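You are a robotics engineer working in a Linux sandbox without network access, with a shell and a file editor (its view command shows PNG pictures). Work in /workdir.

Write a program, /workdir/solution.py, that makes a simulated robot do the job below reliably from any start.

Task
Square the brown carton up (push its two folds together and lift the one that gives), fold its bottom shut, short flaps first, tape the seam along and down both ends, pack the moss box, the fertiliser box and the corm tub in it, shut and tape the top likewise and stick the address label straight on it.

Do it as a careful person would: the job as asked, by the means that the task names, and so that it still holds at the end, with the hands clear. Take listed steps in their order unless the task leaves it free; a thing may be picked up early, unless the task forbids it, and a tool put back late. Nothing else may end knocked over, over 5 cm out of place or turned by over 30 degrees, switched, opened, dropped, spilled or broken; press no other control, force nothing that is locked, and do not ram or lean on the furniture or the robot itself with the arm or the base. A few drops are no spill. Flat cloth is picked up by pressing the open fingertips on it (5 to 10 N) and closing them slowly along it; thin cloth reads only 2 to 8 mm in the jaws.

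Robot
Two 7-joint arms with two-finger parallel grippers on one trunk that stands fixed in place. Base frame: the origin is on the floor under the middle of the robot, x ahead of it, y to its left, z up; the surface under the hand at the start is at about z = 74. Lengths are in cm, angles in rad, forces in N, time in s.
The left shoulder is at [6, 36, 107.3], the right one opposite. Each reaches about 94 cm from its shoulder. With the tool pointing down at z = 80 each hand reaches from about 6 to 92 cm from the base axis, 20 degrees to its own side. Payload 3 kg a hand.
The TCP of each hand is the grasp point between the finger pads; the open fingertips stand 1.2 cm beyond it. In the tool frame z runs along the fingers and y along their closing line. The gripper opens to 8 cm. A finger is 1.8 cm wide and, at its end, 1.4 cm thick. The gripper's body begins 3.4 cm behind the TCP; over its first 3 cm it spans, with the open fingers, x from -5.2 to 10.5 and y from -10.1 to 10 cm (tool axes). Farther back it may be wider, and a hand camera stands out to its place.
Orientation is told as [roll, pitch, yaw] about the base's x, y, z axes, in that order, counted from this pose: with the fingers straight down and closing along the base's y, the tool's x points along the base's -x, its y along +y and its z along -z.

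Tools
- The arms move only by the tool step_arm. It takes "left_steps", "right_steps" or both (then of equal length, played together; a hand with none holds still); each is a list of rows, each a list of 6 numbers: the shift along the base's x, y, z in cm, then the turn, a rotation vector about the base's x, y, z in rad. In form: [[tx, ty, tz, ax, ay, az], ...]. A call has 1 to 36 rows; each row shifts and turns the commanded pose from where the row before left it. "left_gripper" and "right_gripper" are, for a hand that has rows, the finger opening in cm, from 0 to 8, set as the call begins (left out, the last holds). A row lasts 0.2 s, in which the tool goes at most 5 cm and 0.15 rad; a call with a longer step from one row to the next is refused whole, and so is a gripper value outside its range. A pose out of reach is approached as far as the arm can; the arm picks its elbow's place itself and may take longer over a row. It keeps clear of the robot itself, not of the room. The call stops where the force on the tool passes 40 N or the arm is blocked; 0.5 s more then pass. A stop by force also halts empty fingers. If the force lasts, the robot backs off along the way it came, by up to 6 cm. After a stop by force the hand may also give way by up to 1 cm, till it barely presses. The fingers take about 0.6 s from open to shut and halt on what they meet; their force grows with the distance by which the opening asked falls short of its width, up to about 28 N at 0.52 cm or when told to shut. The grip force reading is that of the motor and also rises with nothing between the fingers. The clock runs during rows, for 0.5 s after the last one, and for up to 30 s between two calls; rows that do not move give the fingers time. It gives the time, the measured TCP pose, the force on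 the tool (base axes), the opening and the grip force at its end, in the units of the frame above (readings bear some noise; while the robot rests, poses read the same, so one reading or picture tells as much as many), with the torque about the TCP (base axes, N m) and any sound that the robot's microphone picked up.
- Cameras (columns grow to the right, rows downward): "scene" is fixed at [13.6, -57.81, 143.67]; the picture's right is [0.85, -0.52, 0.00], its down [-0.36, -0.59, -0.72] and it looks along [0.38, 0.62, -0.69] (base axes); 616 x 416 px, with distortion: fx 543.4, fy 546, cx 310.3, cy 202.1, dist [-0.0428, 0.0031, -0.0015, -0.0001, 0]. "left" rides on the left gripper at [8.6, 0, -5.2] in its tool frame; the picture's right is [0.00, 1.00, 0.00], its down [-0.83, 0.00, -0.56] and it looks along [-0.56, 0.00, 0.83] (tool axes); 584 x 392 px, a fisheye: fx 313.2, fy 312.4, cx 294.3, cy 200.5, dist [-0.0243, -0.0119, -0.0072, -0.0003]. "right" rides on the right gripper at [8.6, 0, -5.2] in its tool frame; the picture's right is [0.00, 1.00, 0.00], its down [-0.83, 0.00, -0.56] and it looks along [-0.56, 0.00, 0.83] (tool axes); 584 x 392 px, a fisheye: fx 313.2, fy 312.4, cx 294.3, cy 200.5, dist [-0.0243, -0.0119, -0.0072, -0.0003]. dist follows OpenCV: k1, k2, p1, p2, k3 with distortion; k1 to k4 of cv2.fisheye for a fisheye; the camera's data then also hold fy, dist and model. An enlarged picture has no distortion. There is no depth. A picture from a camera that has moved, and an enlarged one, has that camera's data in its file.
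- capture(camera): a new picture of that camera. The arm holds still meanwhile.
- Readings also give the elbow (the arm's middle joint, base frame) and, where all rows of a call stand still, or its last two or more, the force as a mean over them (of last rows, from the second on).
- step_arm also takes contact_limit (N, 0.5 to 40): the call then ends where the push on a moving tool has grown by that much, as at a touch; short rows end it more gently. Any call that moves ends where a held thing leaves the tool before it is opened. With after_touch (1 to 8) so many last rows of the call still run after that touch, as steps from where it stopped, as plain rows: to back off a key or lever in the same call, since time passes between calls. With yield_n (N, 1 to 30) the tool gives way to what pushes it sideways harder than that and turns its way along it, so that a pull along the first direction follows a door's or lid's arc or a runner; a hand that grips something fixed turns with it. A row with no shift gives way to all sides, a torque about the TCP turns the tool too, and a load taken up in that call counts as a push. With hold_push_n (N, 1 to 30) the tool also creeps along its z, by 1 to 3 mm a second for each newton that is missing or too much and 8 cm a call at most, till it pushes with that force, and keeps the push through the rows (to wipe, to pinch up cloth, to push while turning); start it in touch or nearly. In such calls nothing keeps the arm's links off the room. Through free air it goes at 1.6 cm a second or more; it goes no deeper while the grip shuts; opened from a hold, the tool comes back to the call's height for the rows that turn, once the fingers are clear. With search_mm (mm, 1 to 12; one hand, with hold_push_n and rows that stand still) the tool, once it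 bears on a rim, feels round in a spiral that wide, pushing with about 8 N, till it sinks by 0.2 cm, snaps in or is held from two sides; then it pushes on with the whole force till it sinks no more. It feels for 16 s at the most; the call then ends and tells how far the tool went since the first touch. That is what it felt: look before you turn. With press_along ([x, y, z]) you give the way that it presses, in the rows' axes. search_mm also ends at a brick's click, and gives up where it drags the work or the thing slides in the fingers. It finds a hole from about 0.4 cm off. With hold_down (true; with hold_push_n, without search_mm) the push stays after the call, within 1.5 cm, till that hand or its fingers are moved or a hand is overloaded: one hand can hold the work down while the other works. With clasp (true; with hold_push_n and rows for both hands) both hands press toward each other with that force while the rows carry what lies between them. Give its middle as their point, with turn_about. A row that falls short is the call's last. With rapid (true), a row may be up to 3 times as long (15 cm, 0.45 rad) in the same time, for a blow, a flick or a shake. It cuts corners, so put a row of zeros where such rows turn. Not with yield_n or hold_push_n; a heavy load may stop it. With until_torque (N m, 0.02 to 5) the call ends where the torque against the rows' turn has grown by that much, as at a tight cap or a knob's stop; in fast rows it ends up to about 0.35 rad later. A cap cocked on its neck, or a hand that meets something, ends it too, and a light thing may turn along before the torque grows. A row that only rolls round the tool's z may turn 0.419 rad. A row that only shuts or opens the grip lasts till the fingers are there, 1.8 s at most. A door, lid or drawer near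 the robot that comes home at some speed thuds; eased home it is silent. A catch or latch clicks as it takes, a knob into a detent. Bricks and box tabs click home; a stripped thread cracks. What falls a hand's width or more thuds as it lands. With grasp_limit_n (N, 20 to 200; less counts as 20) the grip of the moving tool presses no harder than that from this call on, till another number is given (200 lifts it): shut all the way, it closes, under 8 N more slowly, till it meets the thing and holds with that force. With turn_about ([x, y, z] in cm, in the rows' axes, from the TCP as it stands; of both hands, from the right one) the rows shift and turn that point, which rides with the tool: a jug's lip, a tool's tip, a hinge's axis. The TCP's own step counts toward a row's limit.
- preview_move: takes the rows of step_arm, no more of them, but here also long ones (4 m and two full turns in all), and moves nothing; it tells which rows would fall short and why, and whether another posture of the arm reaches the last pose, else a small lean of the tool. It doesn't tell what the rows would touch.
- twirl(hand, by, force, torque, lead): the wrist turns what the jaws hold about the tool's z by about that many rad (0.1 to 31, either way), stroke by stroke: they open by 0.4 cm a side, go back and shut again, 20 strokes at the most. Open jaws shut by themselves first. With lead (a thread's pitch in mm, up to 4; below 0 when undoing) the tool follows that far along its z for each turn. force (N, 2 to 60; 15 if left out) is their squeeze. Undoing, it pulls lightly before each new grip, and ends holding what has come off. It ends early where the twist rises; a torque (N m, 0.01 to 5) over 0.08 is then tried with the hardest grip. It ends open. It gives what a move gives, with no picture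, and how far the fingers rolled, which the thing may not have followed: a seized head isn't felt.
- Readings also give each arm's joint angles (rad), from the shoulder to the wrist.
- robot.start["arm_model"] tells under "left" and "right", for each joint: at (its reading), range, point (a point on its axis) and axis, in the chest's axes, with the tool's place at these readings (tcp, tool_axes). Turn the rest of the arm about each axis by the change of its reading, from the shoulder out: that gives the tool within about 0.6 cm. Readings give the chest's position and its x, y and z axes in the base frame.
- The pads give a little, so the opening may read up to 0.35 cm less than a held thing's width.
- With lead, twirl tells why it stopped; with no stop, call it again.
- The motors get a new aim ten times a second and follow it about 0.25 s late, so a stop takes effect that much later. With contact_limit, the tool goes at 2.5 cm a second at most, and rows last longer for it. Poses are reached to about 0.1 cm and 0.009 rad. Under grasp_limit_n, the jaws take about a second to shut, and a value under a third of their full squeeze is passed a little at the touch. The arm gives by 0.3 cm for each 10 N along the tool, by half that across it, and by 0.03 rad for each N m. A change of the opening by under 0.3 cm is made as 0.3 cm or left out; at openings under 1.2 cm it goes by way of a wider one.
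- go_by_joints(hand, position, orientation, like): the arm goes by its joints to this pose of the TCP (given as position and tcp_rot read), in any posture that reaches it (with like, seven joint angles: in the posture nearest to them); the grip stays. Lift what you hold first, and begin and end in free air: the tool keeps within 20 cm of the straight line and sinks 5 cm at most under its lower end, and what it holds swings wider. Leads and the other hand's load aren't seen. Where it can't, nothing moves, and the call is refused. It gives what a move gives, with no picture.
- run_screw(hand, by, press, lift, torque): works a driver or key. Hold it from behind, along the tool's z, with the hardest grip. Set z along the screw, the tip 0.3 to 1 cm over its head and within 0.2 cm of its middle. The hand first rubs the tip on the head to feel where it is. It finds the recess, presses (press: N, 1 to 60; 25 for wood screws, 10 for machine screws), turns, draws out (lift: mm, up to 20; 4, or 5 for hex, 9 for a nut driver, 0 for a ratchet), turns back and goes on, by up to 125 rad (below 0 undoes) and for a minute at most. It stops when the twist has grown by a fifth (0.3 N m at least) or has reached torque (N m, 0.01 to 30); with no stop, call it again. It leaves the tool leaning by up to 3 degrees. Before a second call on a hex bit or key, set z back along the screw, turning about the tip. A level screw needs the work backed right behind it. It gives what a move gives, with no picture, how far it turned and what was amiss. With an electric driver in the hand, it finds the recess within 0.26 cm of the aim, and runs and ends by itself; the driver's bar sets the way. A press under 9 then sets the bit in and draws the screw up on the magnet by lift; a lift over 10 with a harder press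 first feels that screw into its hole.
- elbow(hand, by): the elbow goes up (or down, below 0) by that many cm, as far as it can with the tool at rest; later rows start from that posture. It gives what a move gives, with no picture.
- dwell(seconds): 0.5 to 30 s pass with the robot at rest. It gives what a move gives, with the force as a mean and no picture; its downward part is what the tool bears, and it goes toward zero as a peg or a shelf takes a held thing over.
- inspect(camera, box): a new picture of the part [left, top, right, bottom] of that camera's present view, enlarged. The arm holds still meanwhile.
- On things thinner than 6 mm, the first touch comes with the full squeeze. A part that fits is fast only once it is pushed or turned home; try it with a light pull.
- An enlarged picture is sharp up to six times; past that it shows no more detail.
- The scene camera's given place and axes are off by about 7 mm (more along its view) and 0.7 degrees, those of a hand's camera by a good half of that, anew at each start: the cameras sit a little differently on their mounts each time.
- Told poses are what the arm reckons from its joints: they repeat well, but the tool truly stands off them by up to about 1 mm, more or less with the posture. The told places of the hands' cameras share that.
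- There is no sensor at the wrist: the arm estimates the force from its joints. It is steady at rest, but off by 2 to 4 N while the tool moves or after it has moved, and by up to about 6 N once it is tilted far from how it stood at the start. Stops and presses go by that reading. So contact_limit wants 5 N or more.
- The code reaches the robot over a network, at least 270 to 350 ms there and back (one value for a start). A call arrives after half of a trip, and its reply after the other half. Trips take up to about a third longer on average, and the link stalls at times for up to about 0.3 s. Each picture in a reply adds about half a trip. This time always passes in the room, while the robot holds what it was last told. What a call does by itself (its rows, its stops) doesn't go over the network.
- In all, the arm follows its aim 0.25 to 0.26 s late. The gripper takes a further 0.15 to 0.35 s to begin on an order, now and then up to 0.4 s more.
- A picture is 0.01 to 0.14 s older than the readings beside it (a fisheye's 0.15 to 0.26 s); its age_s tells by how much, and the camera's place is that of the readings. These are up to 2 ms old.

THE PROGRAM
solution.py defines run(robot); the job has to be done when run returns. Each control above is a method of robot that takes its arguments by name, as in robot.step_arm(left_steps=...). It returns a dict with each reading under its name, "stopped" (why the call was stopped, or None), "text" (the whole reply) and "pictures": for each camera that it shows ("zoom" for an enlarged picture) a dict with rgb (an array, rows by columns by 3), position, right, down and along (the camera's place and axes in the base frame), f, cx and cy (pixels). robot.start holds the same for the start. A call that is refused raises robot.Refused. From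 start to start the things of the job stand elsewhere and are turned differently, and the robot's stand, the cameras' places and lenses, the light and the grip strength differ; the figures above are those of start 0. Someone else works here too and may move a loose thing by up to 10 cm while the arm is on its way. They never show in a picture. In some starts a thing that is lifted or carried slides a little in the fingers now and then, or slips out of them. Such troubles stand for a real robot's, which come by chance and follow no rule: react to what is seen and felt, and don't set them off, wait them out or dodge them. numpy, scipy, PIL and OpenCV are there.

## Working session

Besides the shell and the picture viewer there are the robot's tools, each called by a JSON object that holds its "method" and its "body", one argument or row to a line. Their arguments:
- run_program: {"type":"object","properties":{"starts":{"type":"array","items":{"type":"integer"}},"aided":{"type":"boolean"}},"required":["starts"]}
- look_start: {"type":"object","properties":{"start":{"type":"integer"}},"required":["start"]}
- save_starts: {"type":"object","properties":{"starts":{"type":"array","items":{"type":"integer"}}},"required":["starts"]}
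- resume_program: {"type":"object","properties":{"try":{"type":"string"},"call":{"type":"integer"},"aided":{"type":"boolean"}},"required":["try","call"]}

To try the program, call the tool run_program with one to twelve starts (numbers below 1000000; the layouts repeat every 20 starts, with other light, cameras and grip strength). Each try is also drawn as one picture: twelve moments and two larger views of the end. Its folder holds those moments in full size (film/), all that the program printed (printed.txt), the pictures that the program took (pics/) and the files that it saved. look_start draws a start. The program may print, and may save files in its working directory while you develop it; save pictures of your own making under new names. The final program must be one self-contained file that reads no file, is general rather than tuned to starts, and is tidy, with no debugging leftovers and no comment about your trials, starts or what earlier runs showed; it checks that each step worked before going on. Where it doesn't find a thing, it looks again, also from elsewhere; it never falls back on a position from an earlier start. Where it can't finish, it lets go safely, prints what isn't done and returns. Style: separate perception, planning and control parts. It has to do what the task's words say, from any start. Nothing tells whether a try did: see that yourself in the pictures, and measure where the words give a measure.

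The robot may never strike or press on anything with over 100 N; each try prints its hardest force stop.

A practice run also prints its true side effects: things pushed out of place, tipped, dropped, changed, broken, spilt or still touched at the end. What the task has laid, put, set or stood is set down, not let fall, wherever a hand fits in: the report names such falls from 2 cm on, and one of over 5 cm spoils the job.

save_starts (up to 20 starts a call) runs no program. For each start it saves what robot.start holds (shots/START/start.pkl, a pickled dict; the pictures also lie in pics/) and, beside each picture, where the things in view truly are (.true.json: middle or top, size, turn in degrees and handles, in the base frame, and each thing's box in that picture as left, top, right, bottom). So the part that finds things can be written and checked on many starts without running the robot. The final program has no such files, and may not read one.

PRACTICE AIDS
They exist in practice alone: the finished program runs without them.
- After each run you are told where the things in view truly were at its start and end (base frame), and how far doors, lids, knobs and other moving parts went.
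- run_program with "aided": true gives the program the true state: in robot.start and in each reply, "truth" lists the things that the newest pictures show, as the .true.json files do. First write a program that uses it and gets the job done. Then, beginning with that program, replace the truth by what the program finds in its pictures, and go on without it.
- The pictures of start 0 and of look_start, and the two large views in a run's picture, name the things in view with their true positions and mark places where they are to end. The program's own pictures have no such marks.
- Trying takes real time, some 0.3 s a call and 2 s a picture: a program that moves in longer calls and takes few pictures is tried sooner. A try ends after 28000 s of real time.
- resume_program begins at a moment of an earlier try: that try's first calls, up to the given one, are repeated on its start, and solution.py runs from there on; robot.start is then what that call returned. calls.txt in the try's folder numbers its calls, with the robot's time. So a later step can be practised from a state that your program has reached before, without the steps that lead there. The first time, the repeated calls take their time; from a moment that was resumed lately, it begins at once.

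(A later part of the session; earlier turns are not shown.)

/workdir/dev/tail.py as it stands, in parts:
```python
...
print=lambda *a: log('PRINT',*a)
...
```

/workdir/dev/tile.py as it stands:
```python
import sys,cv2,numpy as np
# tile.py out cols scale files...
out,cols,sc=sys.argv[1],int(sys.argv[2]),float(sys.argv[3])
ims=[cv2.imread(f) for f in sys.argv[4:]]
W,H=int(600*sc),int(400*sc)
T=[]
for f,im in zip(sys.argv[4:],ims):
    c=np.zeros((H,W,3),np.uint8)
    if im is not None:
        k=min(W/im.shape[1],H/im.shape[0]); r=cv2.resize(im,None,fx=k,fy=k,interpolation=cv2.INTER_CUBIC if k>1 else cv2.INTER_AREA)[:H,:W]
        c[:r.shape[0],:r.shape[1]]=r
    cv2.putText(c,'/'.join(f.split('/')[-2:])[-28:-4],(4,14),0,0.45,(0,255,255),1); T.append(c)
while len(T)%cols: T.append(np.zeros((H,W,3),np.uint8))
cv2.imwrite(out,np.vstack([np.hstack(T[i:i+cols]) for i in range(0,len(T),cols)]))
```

```bash
cd /workdir; cat src/30_arms.py; tail -5 runs/073_start0/printed.txt | cut -c1-600; grep -n "STOP" runs/073_start5/log.txt | cut -c1-500; tail -4 runs/073_start0/calls.txt | cut -c1-400
```

```text
# ======================================================================================
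# Planning: the arms
# ======================================================================================

PALM_BALLS = np.array(
    row_of_balls((0, -8.2, -5.6), (0, 8.2, -5.6), 2.1, 9)
    + row_of_balls((0, -7.1, -8), (0, 7.1, -8), 3.1, 7)
    + row_of_balls((0, 0, -21.7), (0, 0, -13.7), 4.8, 3)
    + [[9.3, 0, -6.3, 2.3], [5.5, 0, -7.5, 1.2], [-3.5, 0, -7.4, 2.6]])


def finger_balls(opening):
    return np.array([ball for side in (-1, 1) for ball in (
        [0, side * (opening / 2 + 0.7), 0.2, 1.1], [0, side * (opening / 2 + 2.0), -2.2, 1.5])])


def placed(balls, pose):
    return np.c_[pose[0] + balls[:, :3] @ pose[1].T, balls[:, 3]]


class Arm:
    """Kinematics and outline (as balls) of one arm, from the joint axes that the robot reports."""

    def __init__(self, model, chest, chest_axes):
        frame = np.array(chest_axes, float).T
        self.zero = np.array(model["at"])
        self.low, self.high = np.array(model["range"]).T
        self.points = np.array(model["point"]) @ frame.T + chest
        self.axes = np.array([unit(frame @ axis) for axis in model["axis"]])
        self.tcp = frame @ np.array(model["tcp"]) + chest
        self.tool = squared_up(frame @ np.array(model["tool_axes"]).T)
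        self.cross = np.array([[[0, -z, y], [z, 0, -x], [-y, x, 0]] for x, y, z in self.axes])
        self.cross2 = self.cross @ self.cross
        shoulder, elbow, wrist, pitch = self.points[0], self.points[3], self.points[4], self.axes[5]
        fore = self.axes[4] * np.sign(self.axes[4] @ (wrist - elbow))
        links = [
            (1, row_of_balls(shoulder, self.points[2], 6, 6)),
            (2, row_of_balls(elbow - 5 * self.axes[3], elbow + 5 * self.axes[3], 6, 3)),
            (3, row_of_balls(wrist - 38.4 * fore, wrist - 22.4 * fore, 5.8, 4)),
            (4, row_of_balls(wrist - 20 * fore + 4 * pitch, wrist + 8.5 * pitch, 3.8, 6)),
            (4, row_of_balls(wrist, wrist + 6 * pitch, 5.3, 2)),
            (5, row_of_balls(wrist, self.tcp - 20.7 * self.tool[:, 2], 5.2, 3))]
        self.link_of_ball = np.array([link for link, balls in links for _ in balls])
        self.link_balls = np.array([ball for _, balls in links for ball in balls])
        self.pedestal = np.array(row_of_balls(shoulder - 28 * Z, shoulder, 8, 5))

    def _links(self, q):
        change = np.asarray(q) - self.zero
        turns = np.eye(3) + np.sin(change)[:, None, None] * self.cross
        turns += (1 - np.cos(change))[:, None, None] * self.cross2
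        rotations, shifts = np.zeros((7, 3, 3)), np.zeros((7, 3))
        r, t = np.eye(3), np.zeros(3)
        for i in range(7):
            pivot = r @ self.points[i] + t
            r = r @ turns[i]
            t = pivot - r @ self.points[i]
            rotations[i], shifts[i] = r, t
        return rotations, shifts

    def pose(self, q):
        r, t = self._links(q)
        return r[6] @ self.tcp + t[6], r[6] @ self.tool

    def balls(self, q, tool_balls):
        r, t = self._links(q)
        link = self.link_of_ball
        centres = np.einsum("nij,nj->ni", r[link], self.link_balls[:, :3]) + t[link]
        tool = placed(tool_balls, (r[6] @ self.tcp + t[6], r[6] @ self.tool))
        return np.vstack([np.c_[centres, self.link_balls[:, 3]], tool])

    def room(self, q):
        """How far the nearest joint is from its limit, in rad."""
        return float(np.minimum(q - self.low, self.high - q).min())

    def solve(self, pose, q, steps=40):
        """Joint angles near q for the pose, kept off the joint limits; None if there are none."""
        q = np.array(q, float)
        middle, half = (self.low + self.high) / 2, (self.high - self.low) / 2
        for step in range(steps + 1):
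            r, t = self._links(q)
            tcp = r[6] @ self.tcp + t[6]
            error = np.r_[(pose[0] - tcp) / 30, turn_between(r[6] @ self.tool, pose[1])]
            if step == steps or (step > 3 and np.linalg.norm(error) < 1e-3):
                break
            axes = np.einsum("nij,nj->ni", r, self.axes)
            levers = tcp - np.einsum("nij,nj->ni", r, self.points) - t
            jacobian = np.vstack([np.cross(axes, levers).T / 30, axes.T])
            used = (q - middle) / half
            weighted = jacobian / (1 + 20 * used ** 8)
            inverse = weighted.T @ np.linalg.inv(weighted @ jacobian.T + 1e-4 * np.eye(6))
            drift = -0.08 * used ** 5 * (step < steps - 6)
            change = inverse @ (error - jacobian @ drift) + drift
            q += change * min(1.0, 0.4 / (np.abs(change).max() + 1e-9))
            q = np.clip(q, self.low + 0.05, self.high - 0.05)
        return q if np.linalg.norm(error) < 0.005 else None


class Planner:
    """Finds postures and collision-free joint paths among boxes and the other arm."""

    def __init__(self, start):
        self.arms = {hand: Arm(start["arm_model"][hand], vec(*start["chest position"]), start["chest axes"])
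                     for hand in HANDS}
        self.pedestals = np.vstack([arm.pedestal for arm in self.arms.values()])
        self.boxes = []
        self.load = {hand: np.zeros((0, 4)) for hand in HANDS}
        self.opening = {hand: 8.0 for hand in HANDS}
        self.random = np.random.default_rng(0)

    def tool_balls(self, hand):
        return np.vstack([PALM_BALLS, finger_balls(self.opening[hand]), self.load[hand]])

    def balls(self, hand, q):
        return self.arms[hand].balls(q, self.tool_balls(hand))

    def body_gap(self, balls, partner):
        """Spare distance of an arm from itself, the pedestals and the other arm."""
        gaps = [gap_between(balls[24:], balls[:9]) - 1, gap_between(balls[24:40], balls[9:17]),
                gap_between(balls[43:], balls[9:19]), gap_between(balls[12:], self.pedestals) - 2]
        if partner is not None:
            gaps.append(gap_between(balls, partner) - 2)
        return min(gaps)

    def gap(self, hand, q, partner):
        balls = self.balls(hand, q)
        over_table = (balls[:, 2] - balls[:, 3]).min() - TABLE
        return min(self.body_gap(balls, partner), over_table, float(gap_to_boxes(balls[9:], self.boxes)))

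    def follow(self, hand, poses, seed, partner=None):
        """Joint angles at each of the poses, and how comfortably the arm goes through them."""
        arm, track, merit = self.arms[hand], [], 9.0
        for pose in poses:
            q = arm.solve(pose, track[-1] if track else seed)
            if q is None or (track and np.abs(q - track[-1]).max() > 1.3):
                return None, -99.0
            balls = self.balls(hand, q)
            around = float(gap_to_boxes(balls[9:24], self.boxes))
            over_table = (balls[:24, 2] - balls[:24, 3]).min() - TABLE
            merit = min(merit, 12 * arm.room(q) - 1, self.body_gap(balls, None), around - 1, over_table - 1)
            if partner is not None:
                merit = min(merit, max(gap_between(balls, partner) - 2, 0.0 if track else -99.0))
            track.append(q)
        return track, merit

    def postures(self, hand, poses, seeds, partner):
        """Postures for starting on the poses, the best first; the given seeds are preferred."""
        arm, found = self.arms[hand], []
        for rank in range(len(seeds) + 24):
            if rank < len(seeds):
                seed, bonus = seeds[rank], 1.0
            else:
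                seed, bonus = seeds[0] + self.random.normal(0, 0.15 + 0.04 * rank, 7), 0.0
            track, merit = self.follow(hand, poses, np.clip(seed, arm.low + 0.1, arm.high - 0.1), partner)
            if merit > -2:
                found.append((min(merit, 2.0) + bonus - 0.5 * np.linalg.norm(track[0] - seeds[0]), rank, track[0]))
                if merit > 2:
                    break
        return [q for _, _, q in sorted(found, key=lambda item: item[:2], reverse=True)]

    def route(self, hand, start, goal, partner, margin):
        """Corners of a joint path that keeps the margin wherever its two ends allow it."""
        arm = self.arms[hand]
        start_gap, goal_gap = self.gap(hand, start, partner), self.gap(hand, goal, partner)

        def free(a, b):
            count = int(np.abs(b - a).max() / 0.06) + 2
            for k in self.random.permutation(count):
                q = a + (b - a) * k / (count - 1)
                needed = min(margin, start_gap - 0.3 + 4 * np.abs(q - start).max(),
                             goal_gap - 0.3 + 4 * np.abs(q - goal).max())
                if self.gap(hand, q, partner) < needed:
                    return False
            return True

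        if free(start, goal):
            return [start, goal]
        vias = [start + (goal - start) * self.random.uniform(0, 1)
                + self.random.normal(0, self.random.uniform(0.1, 0.8), 7) for _ in range(400)]
        vias = [np.clip(q, arm.low + 0.2, arm.high - 0.2) for q in vias]
        raised = [arm.solve(shifted(arm.pose(q), up * Z), q) for q in (start, goal) for up in (6, 12, 20)]
        vias += [q for q in raised if q is not None]
        vias.sort(key=lambda q: np.linalg.norm(q - start) + np.linalg.norm(q - goal))
        heads, tails = [], []
        for q in vias:
            if self.gap(hand, q, partner) < margin:
                continue
            from_start, to_goal = free(start, q), free(q, goal)
            if from_start and to_goal:
                return [start, q, goal]
            if from_start:
                heads.append(q)
                for tail in tails[:5]:
                    if free(q, tail):
                        return [start, q, tail, goal]
            if to_goal:
                tails.append(q)
                for head in heads[:5]:
                    if free(head, q):
                        return [start, head, q, goal]
        return None

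    def way(self, hand, start, poses, seeds, partner):
        """Joint angles to go through to the first pose, in a posture that suits the poses after it too."""
        for goal in self.postures(hand, poses, seeds, partner)[:3]:
            for margin in (4.0, 2.0) if self.gap(hand, goal, partner) > -0.5 else ():
                corners = self.route(hand, start, goal, partner, margin)
                if corners:
                    return [q for a, b in zip(corners, corners[1:]) for q in self.legs(hand, a, b)]
        raise NoWay("no way found for the %s arm" % hand)

    def legs(self, hand, start, goal):
        """Splits a straight joint move into legs on which the tool stays near its chord."""
        track = np.array([self.arms[hand].pose(q)[0] for q in np.linspace(start, goal, 9)])
        swing = np.linalg.norm(track - np.linspace(track[0], track[-1], 9), axis=1).max()
        if swing < 12 and track[:, 2].min() > min(track[0, 2], track[-1, 2]) - 3:
            return [goal]
        middle = (start + goal) / 2
        return self.legs(hand, start, middle) + self.legs(hand, middle, goal)


def view_pose(eye, target, down):
    """Tool pose that puts the hand's camera at the eye, looking at the target."""
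    tool = squared_up(axes_zy(target - eye, down) @ LENS_AXES.T)
    return eye - tool @ LENS, tool


def viewpoint(target, azimuth, elevation, distance):
    """Tool pose from which the camera looks along the azimuth and down at the target."""
    eye = target + distance * (sin(elevation) * Z - cos(elevation) * heading(azimuth))
    return view_pose(eye, target, heading(azimuth) + 0.3 * Z)


def survey_viewpoints(hand):
    """Five views of this hand's half of the bench; the last is the farthest out of the other hand's way."""
    views = [((50, 7, 116), (48, 10, 74), -30), ((42, 14, 112), (66, 4, 76), 25), ((60, 18, 114), (52, 10, 74), 70),
             ((58, 30, 112), (62, 4, 74), -70), ((36, 28, 118), (42, 24, 74), 0)]
    sign = 1 if hand == "left" else -1
    return [view_pose(vec(*eye) * [1, sign, 1] - 10 * Y, vec(*target) * [1, sign, 1] - 10 * Y, heading(sign * yaw))
            for eye, target, yaw in views]


76:  #62 step square:186 R(40.0 -26.4 76.2) F(-1 1 0) o3.01 STOP stopped in row 7 (right hand): the force on the tool changed by as muc
90:  #76 step square:200 R(39.2 -14.7 85.0) F(-2 2 3) o3.01 STOP stopped in row 13 (right hand): the force on the tool changed by as mu
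191:  #166 step take_gun:368 R(45.9 -38.0 78.3) F(-0 2 0) o4.54 STOP stopped in row 6 (right hand): the arm was blocked (forearm on the oth
163 371.9 s step_arm
164 373.7 s step_arm
165 376.7 s step_arm
166 379.2 s go_by_joints
```

```bash
cd /workdir; cat src/34_layout.py
```

```text
# ======================================================================================
# Planning: where on the bench to work
# ======================================================================================

@dataclass
class Stroke:
    """Poses that one hand goes through, for trying a place out."""
    hand: str
    posture: str
    poses: list
    load: np.ndarray = field(default_factory=lambda: np.zeros((0, 4)))

    def balls(self):
        tool = np.vstack([PALM_BALLS, finger_balls(5.0), self.load])
        return np.vstack([placed(tool, pose) for pose in self.poses])


def paired(left, right, pairs):
    return [Stroke(hand, posture, [pair[k] for pair in pairs]) for k, (hand, posture) in enumerate(zip(HANDS, (left, right)))]


def squaring_strokes(flat):
    """Groups of strokes; those of one group go on at the same time."""
    pairs, lying = opening_pairs(flat, 33.0), squared(flat)
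    return [paired("flat left", "flat right", [(fold_stop(flat, -1), fold_lift(flat, 34, 0.9))] + pairs[4::2]),
            [Stroke("right", "flat right", [wall_arc(flat, 33.0, 135)])],
            [Stroke("left", "stand up", [backed(stand_pose(lying, lying, 0), back) for back in (5, 0)])]]


def closing_strokes(carton):
    tape = [tape_poses(carton, part) for part in (TAPE_START + TAPE_ALONG[:1], TAPE_ALONG[1:] + TAPE_OVER[2::2] + TAPE_DOWN[-1:])]
    return [paired("end left", "end right", [short_flap_pair(carton, *at) for at in ((-25, 3, 60), (120, 3, 46))]),
            [Stroke("left", "near side", [near_flap_pose(carton, angle) for angle in (-60, 0, 94)]),
             Stroke("right", "far side", [short_flap_holder(carton, 0)] + [far_flap_pose(carton, a) for a in (-57, 97)])],
            [Stroke("left", "hold shut", [seam_hover(carton)])],
            [Stroke("left", "hold shut", [seam_holder(carton, 0, tilt) for tilt in (52, 32, 12)]),
             Stroke("right", "tape", tape[0], GUN_BALLS)],
            [Stroke("left", "end left", [end_holder(carton, 0)]), Stroke("right", "tape", tape[1], GUN_BALLS)]]


def bottom_strokes(carton):
    pairs = [clasp_pair(carton, carton, part, width) for part, width in ((0, 12), (0, 10), (0.25, 10))]
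    return closing_strokes(carton) + [paired("clasp left", "clasp right", pairs)]


def turning_strokes(lying):
    pairs = [clasp_pair(lying, lying, part, width, 0.3) for part, width in ((0.5, 10), (0.75, 10), (1, 10), (1, 12))]
    upright = replace(lying, stance="upright")
    return [paired("clasp left", "clasp right", pairs),
            [Stroke("left", "stand up", [backed(stand_pose(lying, upright, 0), 5), stand_pose(lying, upright, 0.25, 2)])]]


def filling_strokes(carton):
    spot = label_spot(carton)
    return [[Stroke("left", "stand up", [stand_pose(carton, carton, part) for part in (0.5, 0.75, 1)])],
            paired("spread left", "far side", [spread_pair(carton, angle) for angle in (22, -40, -100)]),
            [Stroke("left", "pack, camera left", [pack_pose(carton, 4, z) for z in (100, 80)])],
            [Stroke("left", "pack, camera right", [pack_pose(carton, -4, z) for z in (100, 80)])],
            [Stroke("left", "lay label", [label_lay(spot)])],
            [Stroke("right", "press label", [label_press(spot, 2.9, 0)])]]


def gun_taking_strokes(carton, gun):
    return [[Stroke("left", "hold shut", [seam_holder(carton, 0, 12)]),
             Stroke("right", "overhead", [gun_grip(gun, height) for height in (0, 9)])]]


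def reach_merit(planner, groups):
    """The least comfort of the arms over the groups of strokes."""
    least, loads = 9.0, dict(planner.load)
    for group in groups:
        outlines = []
        for stroke in group:
            planner.load[stroke.hand] = stroke.load
            track, merit = planner.follow(stroke.hand, stroke.poses, vec(*POSTURE[stroke.posture]))
            least = min(least, merit)
            if track:
                outlines.append([planner.balls(stroke.hand, q) for q in track])
        if len(outlines) == 2:
            left, right = outlines
            pairs = zip(left, right) if len(left) == len(right) else [(left[0], balls) for balls in right]
            least = min(least, *[gap_between(*pair) - 1 for pair in pairs])
    planner.load = loads
    return least


def at_places(balls, places):
    """Balls given in a thing's own axes, for each place (x, y, yaw)."""
    c, s = np.cos(np.radians(places[:, 2:])), np.sin(np.radians(places[:, 2:]))
    x, y, z, radius = balls.T
    return np.stack(np.broadcast_arrays(places[:, :1] + c * x - s * y, places[:, 1:2] + s * x + c * y, z, radius), -1)


def gaps_at(balls, places, boxes):
    """For each place: the gap from the balls to the boxes, which are less sure sideways than in height."""
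    boxes = [box.widened() for box in boxes]
    top = max(box.corners()[:, 2].max() for box in boxes)
    balls = balls[balls[:, 2] - balls[:, 3] < top + 4]
    if len(balls) == 0:
        return np.full(len(places), 99.0)
    return np.concatenate([gap_to_boxes(at_places(balls, part), boxes)
                           for part in np.array_split(places, len(places) // 100 + 1)])


def slab_balls(length, width, z):
    """Points that cover a level rectangle."""
    xs, ys = [np.linspace(-size / 2, size / 2, int(size / 2.5) + 2) for size in (length, width)]
    points = level_grid(xs, ys, z).reshape(-1, 3)
    return np.c_[points, np.zeros(len(points))]


class Stage:
    """A part of the job that is done in one place: its strokes and the room that the carton takes."""

    def __init__(self, thing, strokes, body, footprint, packed=False):
        self.thing, self.strokes, self.footprint = thing, strokes, footprint
        own = [stroke for group in strokes(thing(0, 0, 0)) for stroke in group]
        self.bare = np.vstack([body] + [stroke.balls() for stroke in own if len(stroke.load) == 0])
        self.all = np.vstack([self.bare] + [stroke.balls() for stroke in own if len(stroke.load)])
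        self.beside_goods = body if packed else self.all

    def room(self, world, places):
        """For each place: the gap to what cannot be put aside, less any overhang of the table's edge."""
        support = world.bench.inside(at_places(self.footprint, places)).min(axis=1)
        gaps = [gaps_at(self.all, places, [box]) for box in world.fixed_boxes()]
        return np.minimum.reduce(gaps + [gaps_at(self.bare, places, world.gun.boxes()), support])

    def crowding(self, goods, places):
        """For each place: how many of the goods are in the way."""
        return sum(gaps_at(self.beside_goods, places, article.boxes()) < GOODS_GAP for article in goods)

    def occupied(self, thing):
        return at_places(self.beside_goods, thing.values()[None, :3])[0]


GOODS_GAP, CROWDING = 0.5, 1.0
SQUARING = Stage(FlatCarton, squaring_strokes, slab_balls(FlatCarton.LENGTH, FlatCarton.WIDTH, TABLE + 0.6),
                 slab_balls(FlatCarton.LENGTH, 9, TABLE))
BOTTOM = Stage(lambda x, y, yaw: Carton(x, y, yaw, "on flaps"), bottom_strokes,
               slab_balls(21, 15, TABLE + 1), slab_balls(21, 15, TABLE))
TURNING = Stage(lambda x, y, yaw: Carton(x, y, yaw, "lying", (OPEN, SHUT)), turning_strokes,
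                slab_balls(21, 22, TABLE + 1), slab_balls(21, 12, TABLE))
TOP = Stage(lambda x, y, yaw: Carton(x, y, yaw, "upright"),
            lambda carton: filling_strokes(carton) + closing_strokes(carton),
            np.vstack([slab_balls(21, 15, TABLE + 1), slab_balls(21, 27, TABLE + 8)]), slab_balls(21, 15, TABLE), True)


def place_grid(world, yaws):
    """Places between the gun and the feeder, and how much each strays from the handiest one."""
    xs, ys = np.arange(36.0, 68, 1.5), np.arange(world.gun.y + 18, world.feeder.y - 15, 1.5)
    places = np.stack(np.meshgrid(xs, ys, yaws), -1).reshape(-1, 3)
    return places, (((places - [51, -18, -91]) / [9, 14, 12]) ** 2).sum(axis=1)


def best_place(places, scores, correction, trials=40):
    """The place with the best score after a correction (never above zero) that is costly to work out."""
    best, top = None, -np.inf
    for k in np.argsort(-scores)[:trials]:
        if scores[k] > top + 0.1:
            score = scores[k] + correction(places[k])
            if score > top:
                best, top = places[k], score
    return best


def ease(gap):
    """Worth of a gap: each cm counts for much while it is tight and for nothing once it is ample."""
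    return np.interp(gap, [-20, 0.3, 1.1, 3.0], [-90, -2.0, -0.35, 0.0])


def choose_work_place(planner, world, stage, goods):
    places, stray = place_grid(world, np.arange(-106.0, -70, 5))
    scores = ease(stage.room(world, places)) - CROWDING * stage.crowding(goods, places) - stray

    def correction(place):
        carton = stage.thing(*place)
        taping = [] if stage is TURNING else gun_taking_strokes(carton, world.gun)
        return ease(reach_merit(planner, stage.strokes(carton) + taping))
    return stage.thing(*best_place(places, scores, correction))


DRAG_BALLS = np.vstack([slab_balls(FlatCarton.LENGTH, FlatCarton.WIDTH, TABLE + 0.6)] + [
    Stroke(hand, "", [pose]).balls() for hand, pose in zip(HANDS, drag_pair(FlatCarton(0, 0, 0), 0))])


def drag_track(world, goal):
    """Places through which the flat carton is best slid to the goal, and the worth of that way."""
    start, fixed = world.carton.values(), world.fixed_boxes() + world.gun.boxes()
    if np.allclose(start, goal):
        return start[None], 0.0
    vias = [np.r_[start[:2] + reach * heading(way)[:2], start[2] + part * (goal[2] - start[2])]
            for reach in (4, 8) for way in range(0, 360, 45) for part in (0, 0.5)]
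    options = []
    for via in [(start + goal) / 2] + vias:
        track = np.vstack([np.linspace(start, via, 7), np.linspace(via, goal, 7)[1:]])
        gaps = gaps_at(DRAG_BALLS, track, fixed)
        support = world.bench.inside(at_places(SQUARING.footprint, track)).min(axis=1)
        squeeze = min(0.0, (gaps[1:] - np.minimum(gaps[0] + 0.3 * np.arange(1, 13), 1.5)).min())
        overhang = min(0.0, support.min() - min(support[0], 0.0))
        in_way = sum(gaps_at(DRAG_BALLS, track, a.boxes()).min() < GOODS_GAP for a in world.goods.values())
        length = np.linalg.norm(np.diff(track[:, :2], axis=0), axis=1).sum()
        options.append((2 * squeeze + overhang - 0.5 * CROWDING * in_way - 0.02 * length - 0.4, len(options), track))
    worth, _, track = max(options)
    return track, worth


def choose_squaring_track(planner, world):
    """The way of the flat carton to where it is squared; a single place if it can stay."""
    places, stray = place_grid(world, np.arange(-106.0, -60, 5))
    here = world.carton.values()
    places, stray = np.vstack([here, places]), np.r_[(((here - [51, -18, -91]) / [9, 14, 12]) ** 2).sum(), stray]
    scores = ease(SQUARING.room(world, places)) - CROWDING * SQUARING.crowding(world.goods.values(), places) - 0.4 * stray
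    scores[0] += 0.4

    def correction(place):
        return ease(reach_merit(planner, squaring_strokes(FlatCarton(*place)))) + min(0.0, drag_track(world, place)[1] + 0.4)
    return drag_track(world, best_place(places, scores, correction))[0]


GRIP_DEPTH = 1.3


@dataclass
class Grip:
    """How an article is held: the tool's pose and the width between the jaws."""
    pose: tuple
    width: float

    @property
    def opening(self):
        return min(8.0, self.width + 2.4)

    def load(self, article):
        """The held article as balls in the tool's axes."""
        length, height = max(article.size[:2]), article.size[2]
        radius = math.hypot(min(article.size[:2]), height) / 2
        reach = max(0.0, length / 2 - radius + 0.5) * (Y if self.width == length else X)
        middle = (TIP - GRIP_DEPTH + height / 2) * Z
        return np.array(row_of_balls(middle - reach, middle + reach, radius, 3))


def grip_options(article):
    """(drawback, grip) for the ways in which the left hand can take the article from above."""
    if article.round:
        ways = [(yaw, article.size[1], 0.0) for yaw in range(0, 360, 30)]
    else:
        ways = [(article.yaw + turn, article.size[1], 0.0) for turn in (0, 180)]
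        ways += [(article.yaw + turn, article.size[0], 1.3) for turn in (90, 270) if article.size[0] < 7.2]
    for yaw, width, drawback in ways:
        for roll in (0, -6, 6, -12, 12):
            tool = rotation(heading(yaw), roll) @ axes_zx(-Z, heading(yaw))
            pose = article.at(0, 0, article.top - GRIP_DEPTH) - TIP * tool[:, 2], tool
            yield drawback + abs(roll) / 10 + abs(wrap(yaw - 165)) / 300, Grip(pose, width)


def choose_grip(article, boxes, width=None):
    """The best grip among the boxes, of the given width if any, and its worth."""
    options = []
    for drawback, grip in grip_options(article):
        if width not in (None, grip.width):
            continue
        balls = np.vstack([PALM_BALLS, finger_balls(grip.opening)])
        gap = float(gap_to_boxes(placed(balls, grip.pose), [box.widened() for box in boxes]))
        options.append((ease(2 * gap + 0.5) - drawback, len(options), grip))
    worth, _, grip = max(options)
    return grip, worth


def free_spot(planner, world, article, occupied):
    """The article moved to a near spot that is clear of the occupied balls and leaves room to grip it."""
    boxes, shoulder = world.boxes(without=article), planner.arms["left"].points[0]
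    xs, ys = np.arange(26.0, 76), np.arange(world.feeder.y - 32, world.feeder.y + 14)
    places = np.stack(np.meshgrid(xs, ys, [0] if article.round else np.arange(0, 180, 30)), -1).reshape(-1, 3)
    foot = slab_balls(*article.size[:2], TABLE + 1)
    places = places[(world.bench.inside(at_places(foot, places)).min(axis=1) > 1.0) & (gaps_at(foot, places, boxes) > 0.5)
                    & (np.linalg.norm(places[:, :2] - shoulder[:2], axis=1) < 73)]
    low = occupied[occupied[:, 2] - occupied[:, 3] < article.top + 2]
    gaps = np.array([gap_to_boxes(low, [article.moved(place).boxes()[0].widened()]) for place in places])
    if len(places) == 0 or gaps.max() < GOODS_GAP:
        return article
    scores = ease(2 * gaps) - np.linalg.norm(places[:, :2] - article.values()[:2], axis=1) / 40
    return article.moved(best_place(places, scores, lambda place: choose_grip(article.moved(place), boxes)[1], 300))
```

```bash
cd /workdir; grep -n "#166\|#165\|go_by_joints" runs/073_start0/log.txt | tail -4 | cut -c1-700; cat runs/073_start0/printed.txt | tail -12 | cut -c1-300; ls runs/073_start0/film; cat dev/tail.py | head -120
```

```text
186:  #165 step end_tape:425 L(39.0 -6.0 97.3) F(-1 2 2) o7.99
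187:  #166 go_b travel:26 L(37.8 -5.7 91.0) F(-2 1 4) o7.99 q(2.4 0.9 -1.3 2.2 0.2 0.8 1.6) STOP stopped (left hand): the force on the tool passed its limit at 40 N (t
00_0s.png
01_19s.png
02_52s.png
03_70s.png
04_95s.png
05_114s.png
06_146s.png
07_174s.png
08_224s.png
09_264s.png
10_328s.png
11_379s.png


# ---------------- DEV TAIL ----------------
import os, pickle, sys, traceback, base64, time as _time
_L=open('log.txt','w')
def log(*a):
    _L.write(' '.join(map(str,a))+'\n'); _L.flush()
print=lambda *a: log('PRINT',*a)
def _f(v,n=1): return '('+' '.join('%.*f'%(n,x) for x in v)+')'
class _D: n=0; truth={}; shots=[]; fits=[]; last={}; stage=''
class _Proxy:
    def __init__(s,r): s._r=r; s.start=r.start; s.Refused=r.Refused
    def __getattr__(s,name):
        fn=getattr(s._r,name)
        def call(**k):
            try: rep=fn(**k)
            except s._r.Refused as e:
                log('  REFUSED',name,str(e)[:120]); raise
            _D.n+=1
            fr=sys._getframe(1); chain=[]
            while fr:
                if type(fr.f_locals.get('self')).__name__=='Job' or fr.f_code.co_name=='roll': chain.append('%s:%d'%(fr.f_code.co_name,fr.f_lineno-JOB_LINE))
                fr=fr.f_back
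            heard=[l[6:].strip() for l in rep.get('text','').splitlines() if l.startswith('heard:')]
            hs=[h for h in HANDS if h+'_steps' in k or k.get('hand')==h or k.get('camera')==h]
            txt='' if name=='capture' else ' '.join('%s%s F%s o%.2f'%(h[0].upper(),_f(rep[h+'_position']),_f(rep[h+'_ft_force'],0),rep[h+'_opening']) for h in (hs or HANDS))
            if name=='go_by_joints': txt+=' q'+_f(rep[hs[0]+'_joint angles'])
            n0=_D.n
            if name in('step_arm','dwell') and chain and any(c.split(':')[0] in PEEK for c in chain[:1+(chain[0][:4]=='roll')]):
                T={}
                for cam in('left','right','scene'):
                    r2=s._r.capture(camera=cam); _D.n+=1; T.update({x['name']:x for x in r2.get('truth') or []})
                    cv2.imwrite('p%d%s.png'%(n0,cam[0]),r2['pictures'][cam]['rgb'][:,:,::-1])
                try: t=true_of(T,Carton(0,0,0)); txt+=' |%s y%.0f %s'%(_f(t[0][:2]),t[1],t[2])
                except Exception: pass
                for nm in PEEK_THINGS:
                    if nm in T: txt+=' |%s%s y%.0f t%s'%(nm[:4],_f(T[nm]['centre']),T[nm]['yaw'],T[nm]['tilt'])
            if 'M' in PEEK and name!='capture': txt+=' M'+_f(rep[(hs or HANDS)[-1]+'_moment'],2)
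            log('  #%d %s %s %s'%(n0,name[:4],'' if not chain else chain[0] if chain[0][:4]!='roll' or len(chain)<2 else chain[1],txt),*(['STOP',rep['stopped'][:70]] if rep.get('stopped') else []),*heard)
            if name=='capture':
                _D.truth=rep.get('truth') or []
                for x in _D.truth:
                    if x['name'] in GOODS or x['name'] in('green tape gun','label feeder','brown carton'):
                        c=vec(*x['centre']); o=_D.last.get(x['name'])
                        if o is not None and np.linalg.norm(c-o)>0.5 and x['name']!='brown carton': log('  MOVED',x['name'],_f(o),'->',_f(c))
                        _D.last[x['name']]=c
            return rep
        return call
_shoot=Hands.shoot
def shoot(s,hand):
    sh=_shoot(s,hand); sh.n=_D.n; sh.truth=_D.truth
    _D.shots.append(dict(n=sh.n,hand=hand,picture=sh.picture,tool=sh.tool,opening=sh.opening,partner=sh.partner,truth=sh.truth,stage=_D.stage)); return sh
Hands.shoot=shoot
def true_of(T,thing):
    g=lambda n:T.get('brown carton '+n); C=lambda x:vec(*x['centre'])
    if isinstance(thing,(Carton,FlatCarton)):
        e=None
        for n,s in (('front top flap',1),('front bottom flap',-1),('back top flap',-1),('back bottom flap',1)):
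            if g(n): e=s*unit(g(n)['axis']); break
        if e is None: return None
        yaw=math.degrees(math.atan2(e[1],e[0])); t=None
        for n in ('left wall','right wall','back wall'):
            if g(n): t=-unit(g(n)['axis'])
        if isinstance(thing,FlatCarton): m=C(T['brown carton'])+6.5*e
        elif g('left wall') and g('right wall'): m=(C(g('left wall'))+C(g('right wall')))/2
        elif 'brown carton' in T and g('back wall'): m=(C(T['brown carton'])+C(g('back wall')))/2
        else: return None
        fl=' '.join(b[0].upper()+','.join('%d'%round(g(a+' '+b+' flap')['now']) if g(a+' '+b+' flap') else '?' for a in('left','right','front','back')) for b in('top','bottom'))
        return m,yaw,'z%.1f w%s %s'%(m[2],g('left wall') and round(g('left wall')['now']),fl),180
    name={Gun:'green tape gun',Feeder:'label feeder',Label:'address label'}.get(type(thing)) or thing.name
    if name not in T: return None
    x=T[name]; yaw=x['yaw']+(90 if x['size'][0]<x['size'][1] or isinstance(thing,Feeder) else 0)
    return C(x),yaw,'z%.1f tilt%s'%(x['centre'][2],x['tilt']),360 if isinstance(thing,Gun) else 90 if isinstance(thing,Feeder) else 180
_fit=fit_outline
def fit_outline(views,colour,guesses,*a,**k):
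    r=_fit(views,colour,guesses,*a,**k)
    T={x['name']:x for v in views for x in v.shot.truth}; th=r or guesses[0]
    try: t=true_of(T,th)
    except Exception as e: t=None
    txt=''
    if t: d=vec(th.x,th.y,0)-t[0]; txt='ERR %.2f %.2f %.1f | %s'%(d@th.along,d@th.side,wrap(th.yaw-t[1],t[3]),t[2])
    log('  FIT',type(th).__name__,getattr(th,'name','')[:4],'None' if r is None else _f(th.values()),'v%d'%len(views),txt)
    _D.fits.append(dict(ns=[v.shot.n for v in views],colour=colour,guesses=[(type(g).__name__,dict(g.__dict__)) for g in guesses],a=a,k=k,stage=_D.stage))
    return r
_share=coloured_share
def coloured_share(views,colour,points):
    r=_share(views,colour,points); log('  SHARE',colour,'%.2f'%r); return r
_unt=untaped_parts
def untaped_parts(c,views):
    prof=[]
    for inw in inwards(c):
        top=c.middle+4.8*Z-Carton.LONG*inw; W=lambda d,s:warmth(views,patch(top-d*Z+s*c.side,0.1*Z,0.5*c.side),-inw) or 0
        prof.append('%.1f'%(0.25*sum(W(d,0)>W(d,4.8)+0.09 for d in np.arange(0.125,8,0.25))))
    W=lambda a,s:warmth(views,patch(c.middle+4.8*Z+a*c.along+s*c.side,0.5*c.along,0.05*c.side),Z) or 0
    mid=['%.1f'%np.mean([s for s in np.arange(-5,5,0.2) if W(a,s)>W(a,5.8)+0.15] or [9]) for a in(-8,8)]
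    r=_unt(c,views); log('  TAPE down',*prof,'off',*mid,r); return r
def _pack(o):
    if isinstance(o,(Thing,World,Bench,Box,Grip)): return ('@',type(o).__name__,_pack(o.__dict__))
    if isinstance(o,Stage): return ('$','BOTTOM' if o is BOTTOM else 'TOP' if o is TOP else 'TURNING')
    if isinstance(o,dict): return {_pack(k):_pack(v) for k,v in o.items()}
    if isinstance(o,list): return [_pack(v) for v in o]
    return o
def _unpack(o):
    if isinstance(o,tuple) and len(o) and isinstance(o[0],str) and o[0]=='@':
        x=object.__new__(globals()[o[1]]); x.__dict__.update(_unpack(o[2])); return x
    if isinstance(o,tuple) and len(o) and isinstance(o[0],str) and o[0]=='$': return globals()[o[1]]
    if isinstance(o,dict): return {_unpack(k):_unpack(v) for k,v in o.items()}
    if isinstance(o,list): return [_unpack(v) for v in o]
    return o
_JOB=[]
_steps=Job.steps
class _Stop(BaseException): pass
def steps(job):
    _JOB.append(job); out=[]; first=0
    if RESUME:
        st=_unpack(pickle.loads(base64.b64decode(RESUME))); first=st['k']; _D.n=st['n']
        job.__dict__.update(st['job']); job.eyes.mounts,job.eyes.tables=st['eyes']; job.planner.__init__(st['start']); job.note()
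    for k,(name,fn) in enumerate(_steps(job)):
        def step(k=k,name=name,fn=fn):
            if k>LAST: raise _Stop
```

```bash
cd /workdir; grep -n "end_tape:42[4-9]\|travel:26\|travel:" runs/073_start[023]/log.txt | grep -A3 "end_tape:425" | cut -c1-260; python3 dev/tile.py /tmp/a.png 1 1.0 runs/073_start0/film/11_379s.png
```

```text
runs/073_start0/log.txt:186:  #165 step end_tape:425 L(39.0 -6.0 97.3) F(-1 2 2) o7.99
runs/073_start0/log.txt:187:  #166 go_b travel:26 L(37.8 -5.7 91.0) F(-2 1 4) o7.99 q(2.4 0.9 -1.3 2.2 0.2 0.8 1.6) STOP stopped (left hand): the force on the tool passed its limit at 40 N (t
runs/073_start2/log.txt:31:  #23 go_b travel:26 L(39.5 9.2 85.8) F(1 -1 1) o8.00 q(0.2 0.1 0.4 2.6 -0.1 0.4 1.5)
runs/073_start2/log.txt:39:  #30 go_b travel:26 L(41.7 -1.2 90.7) F(0 1 2) o3.93 q(0.3 0.1 0.5 2.4 -0.2 0.4 1.3)
--
runs/073_start2/log.txt:202:  #178 step end_tape:425 L(37.8 -6.8 97.3) F(0 1 1) o8.00 rip
runs/073_start2/log.txt:203:  #179 go_b travel:26 L(10.0 0.1 84.8) F(-0 3 -1) o8.00 q(2.3 0.1 -0.9 2.6 0.5 0.8 1.8)
runs/073_start2/log.txt:204:  #180 go_b travel:26 L(43.0 14.9 88.6) F(-1 -2 3) o8.00 q(0.4 0.0 -0.1 2.6 1.3 0.8 1.2)
runs/073_start2/log.txt:205:  #181 go_b travel:26 L(47.1 7.3 99.3) F(1 2 2) o8.00 q(0.2 -0.1 0.2 2.5 1.3 0.8 1.0)
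--
runs/073_start3/log.txt:199:  #176 step end_tape:425 L(40.6 -9.9 97.3) F(-2 -4 1) o8.01
runs/073_start3/log.txt:200:  #177 go_b travel:26 L(23.6 -6.6 86.1) F(0 -1 -3) o8.01 q(2.0 0.4 -0.9 2.3 0.4 1.0 1.4)
runs/073_start3/log.txt:201:  #178 go_b travel:26 L(4.7 -7.7 101.9) F(1 1 -1) o8.01 q(1.9 -0.2 -0.5 2.5 0.7 1.1 1.2)
runs/073_start3/log.txt:202:  #179 go_b travel:26 L(29.8 9.8 94.7) F(-0 -0 -1) o8.01 q(0.9 -0.2 -0.3 2.7 0.6 1.1 1.2)
```

View /tmp/a.png

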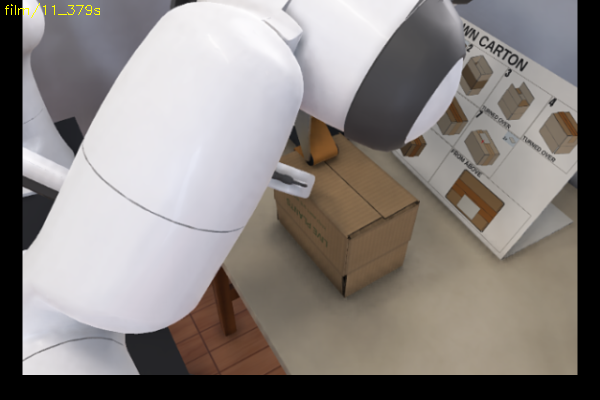

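```bash
cd /workdir; python3 -c "
from PIL import Image
im=Image.open('runs/073_start0/film.png'); print(im.size)
w,h=im.size
im.crop((0,int(h*0.55),w,h)).save('/tmp/a.png')"; grep "go_b" runs/073_start0/log.txt | tail -4 | cut -c1-200
```

```text
(1280, 1000)
  #155 go_b travel:26 R(52.1 -53.5 112.0) F(-1 0 -3) o2.18 q(-0.2 -0.3 -0.2 2.4 0.0 0.8 -0.3)
  #157 go_b travel:26 R(56.5 -9.9 113.5) F(-1 -2 -5) o2.18 q(0.1 0.4 0.2 1.4 0.3 1.9 0.4)
  #158 go_b travel:26 R(48.0 1.7 115.5) F(0 -1 -5) o2.18 q(0.2 0.8 0.5 1.0 0.6 2.4 0.8)
  #166 go_b travel:26 L(37.8 -5.7 91.0) F(-2 1 4) o7.99 q(2.4 0.9 -1.3 2.2 0.2 0.8 1.6) STOP stopped (left hand): the force on the tool passed its limit at 40 N (t
```

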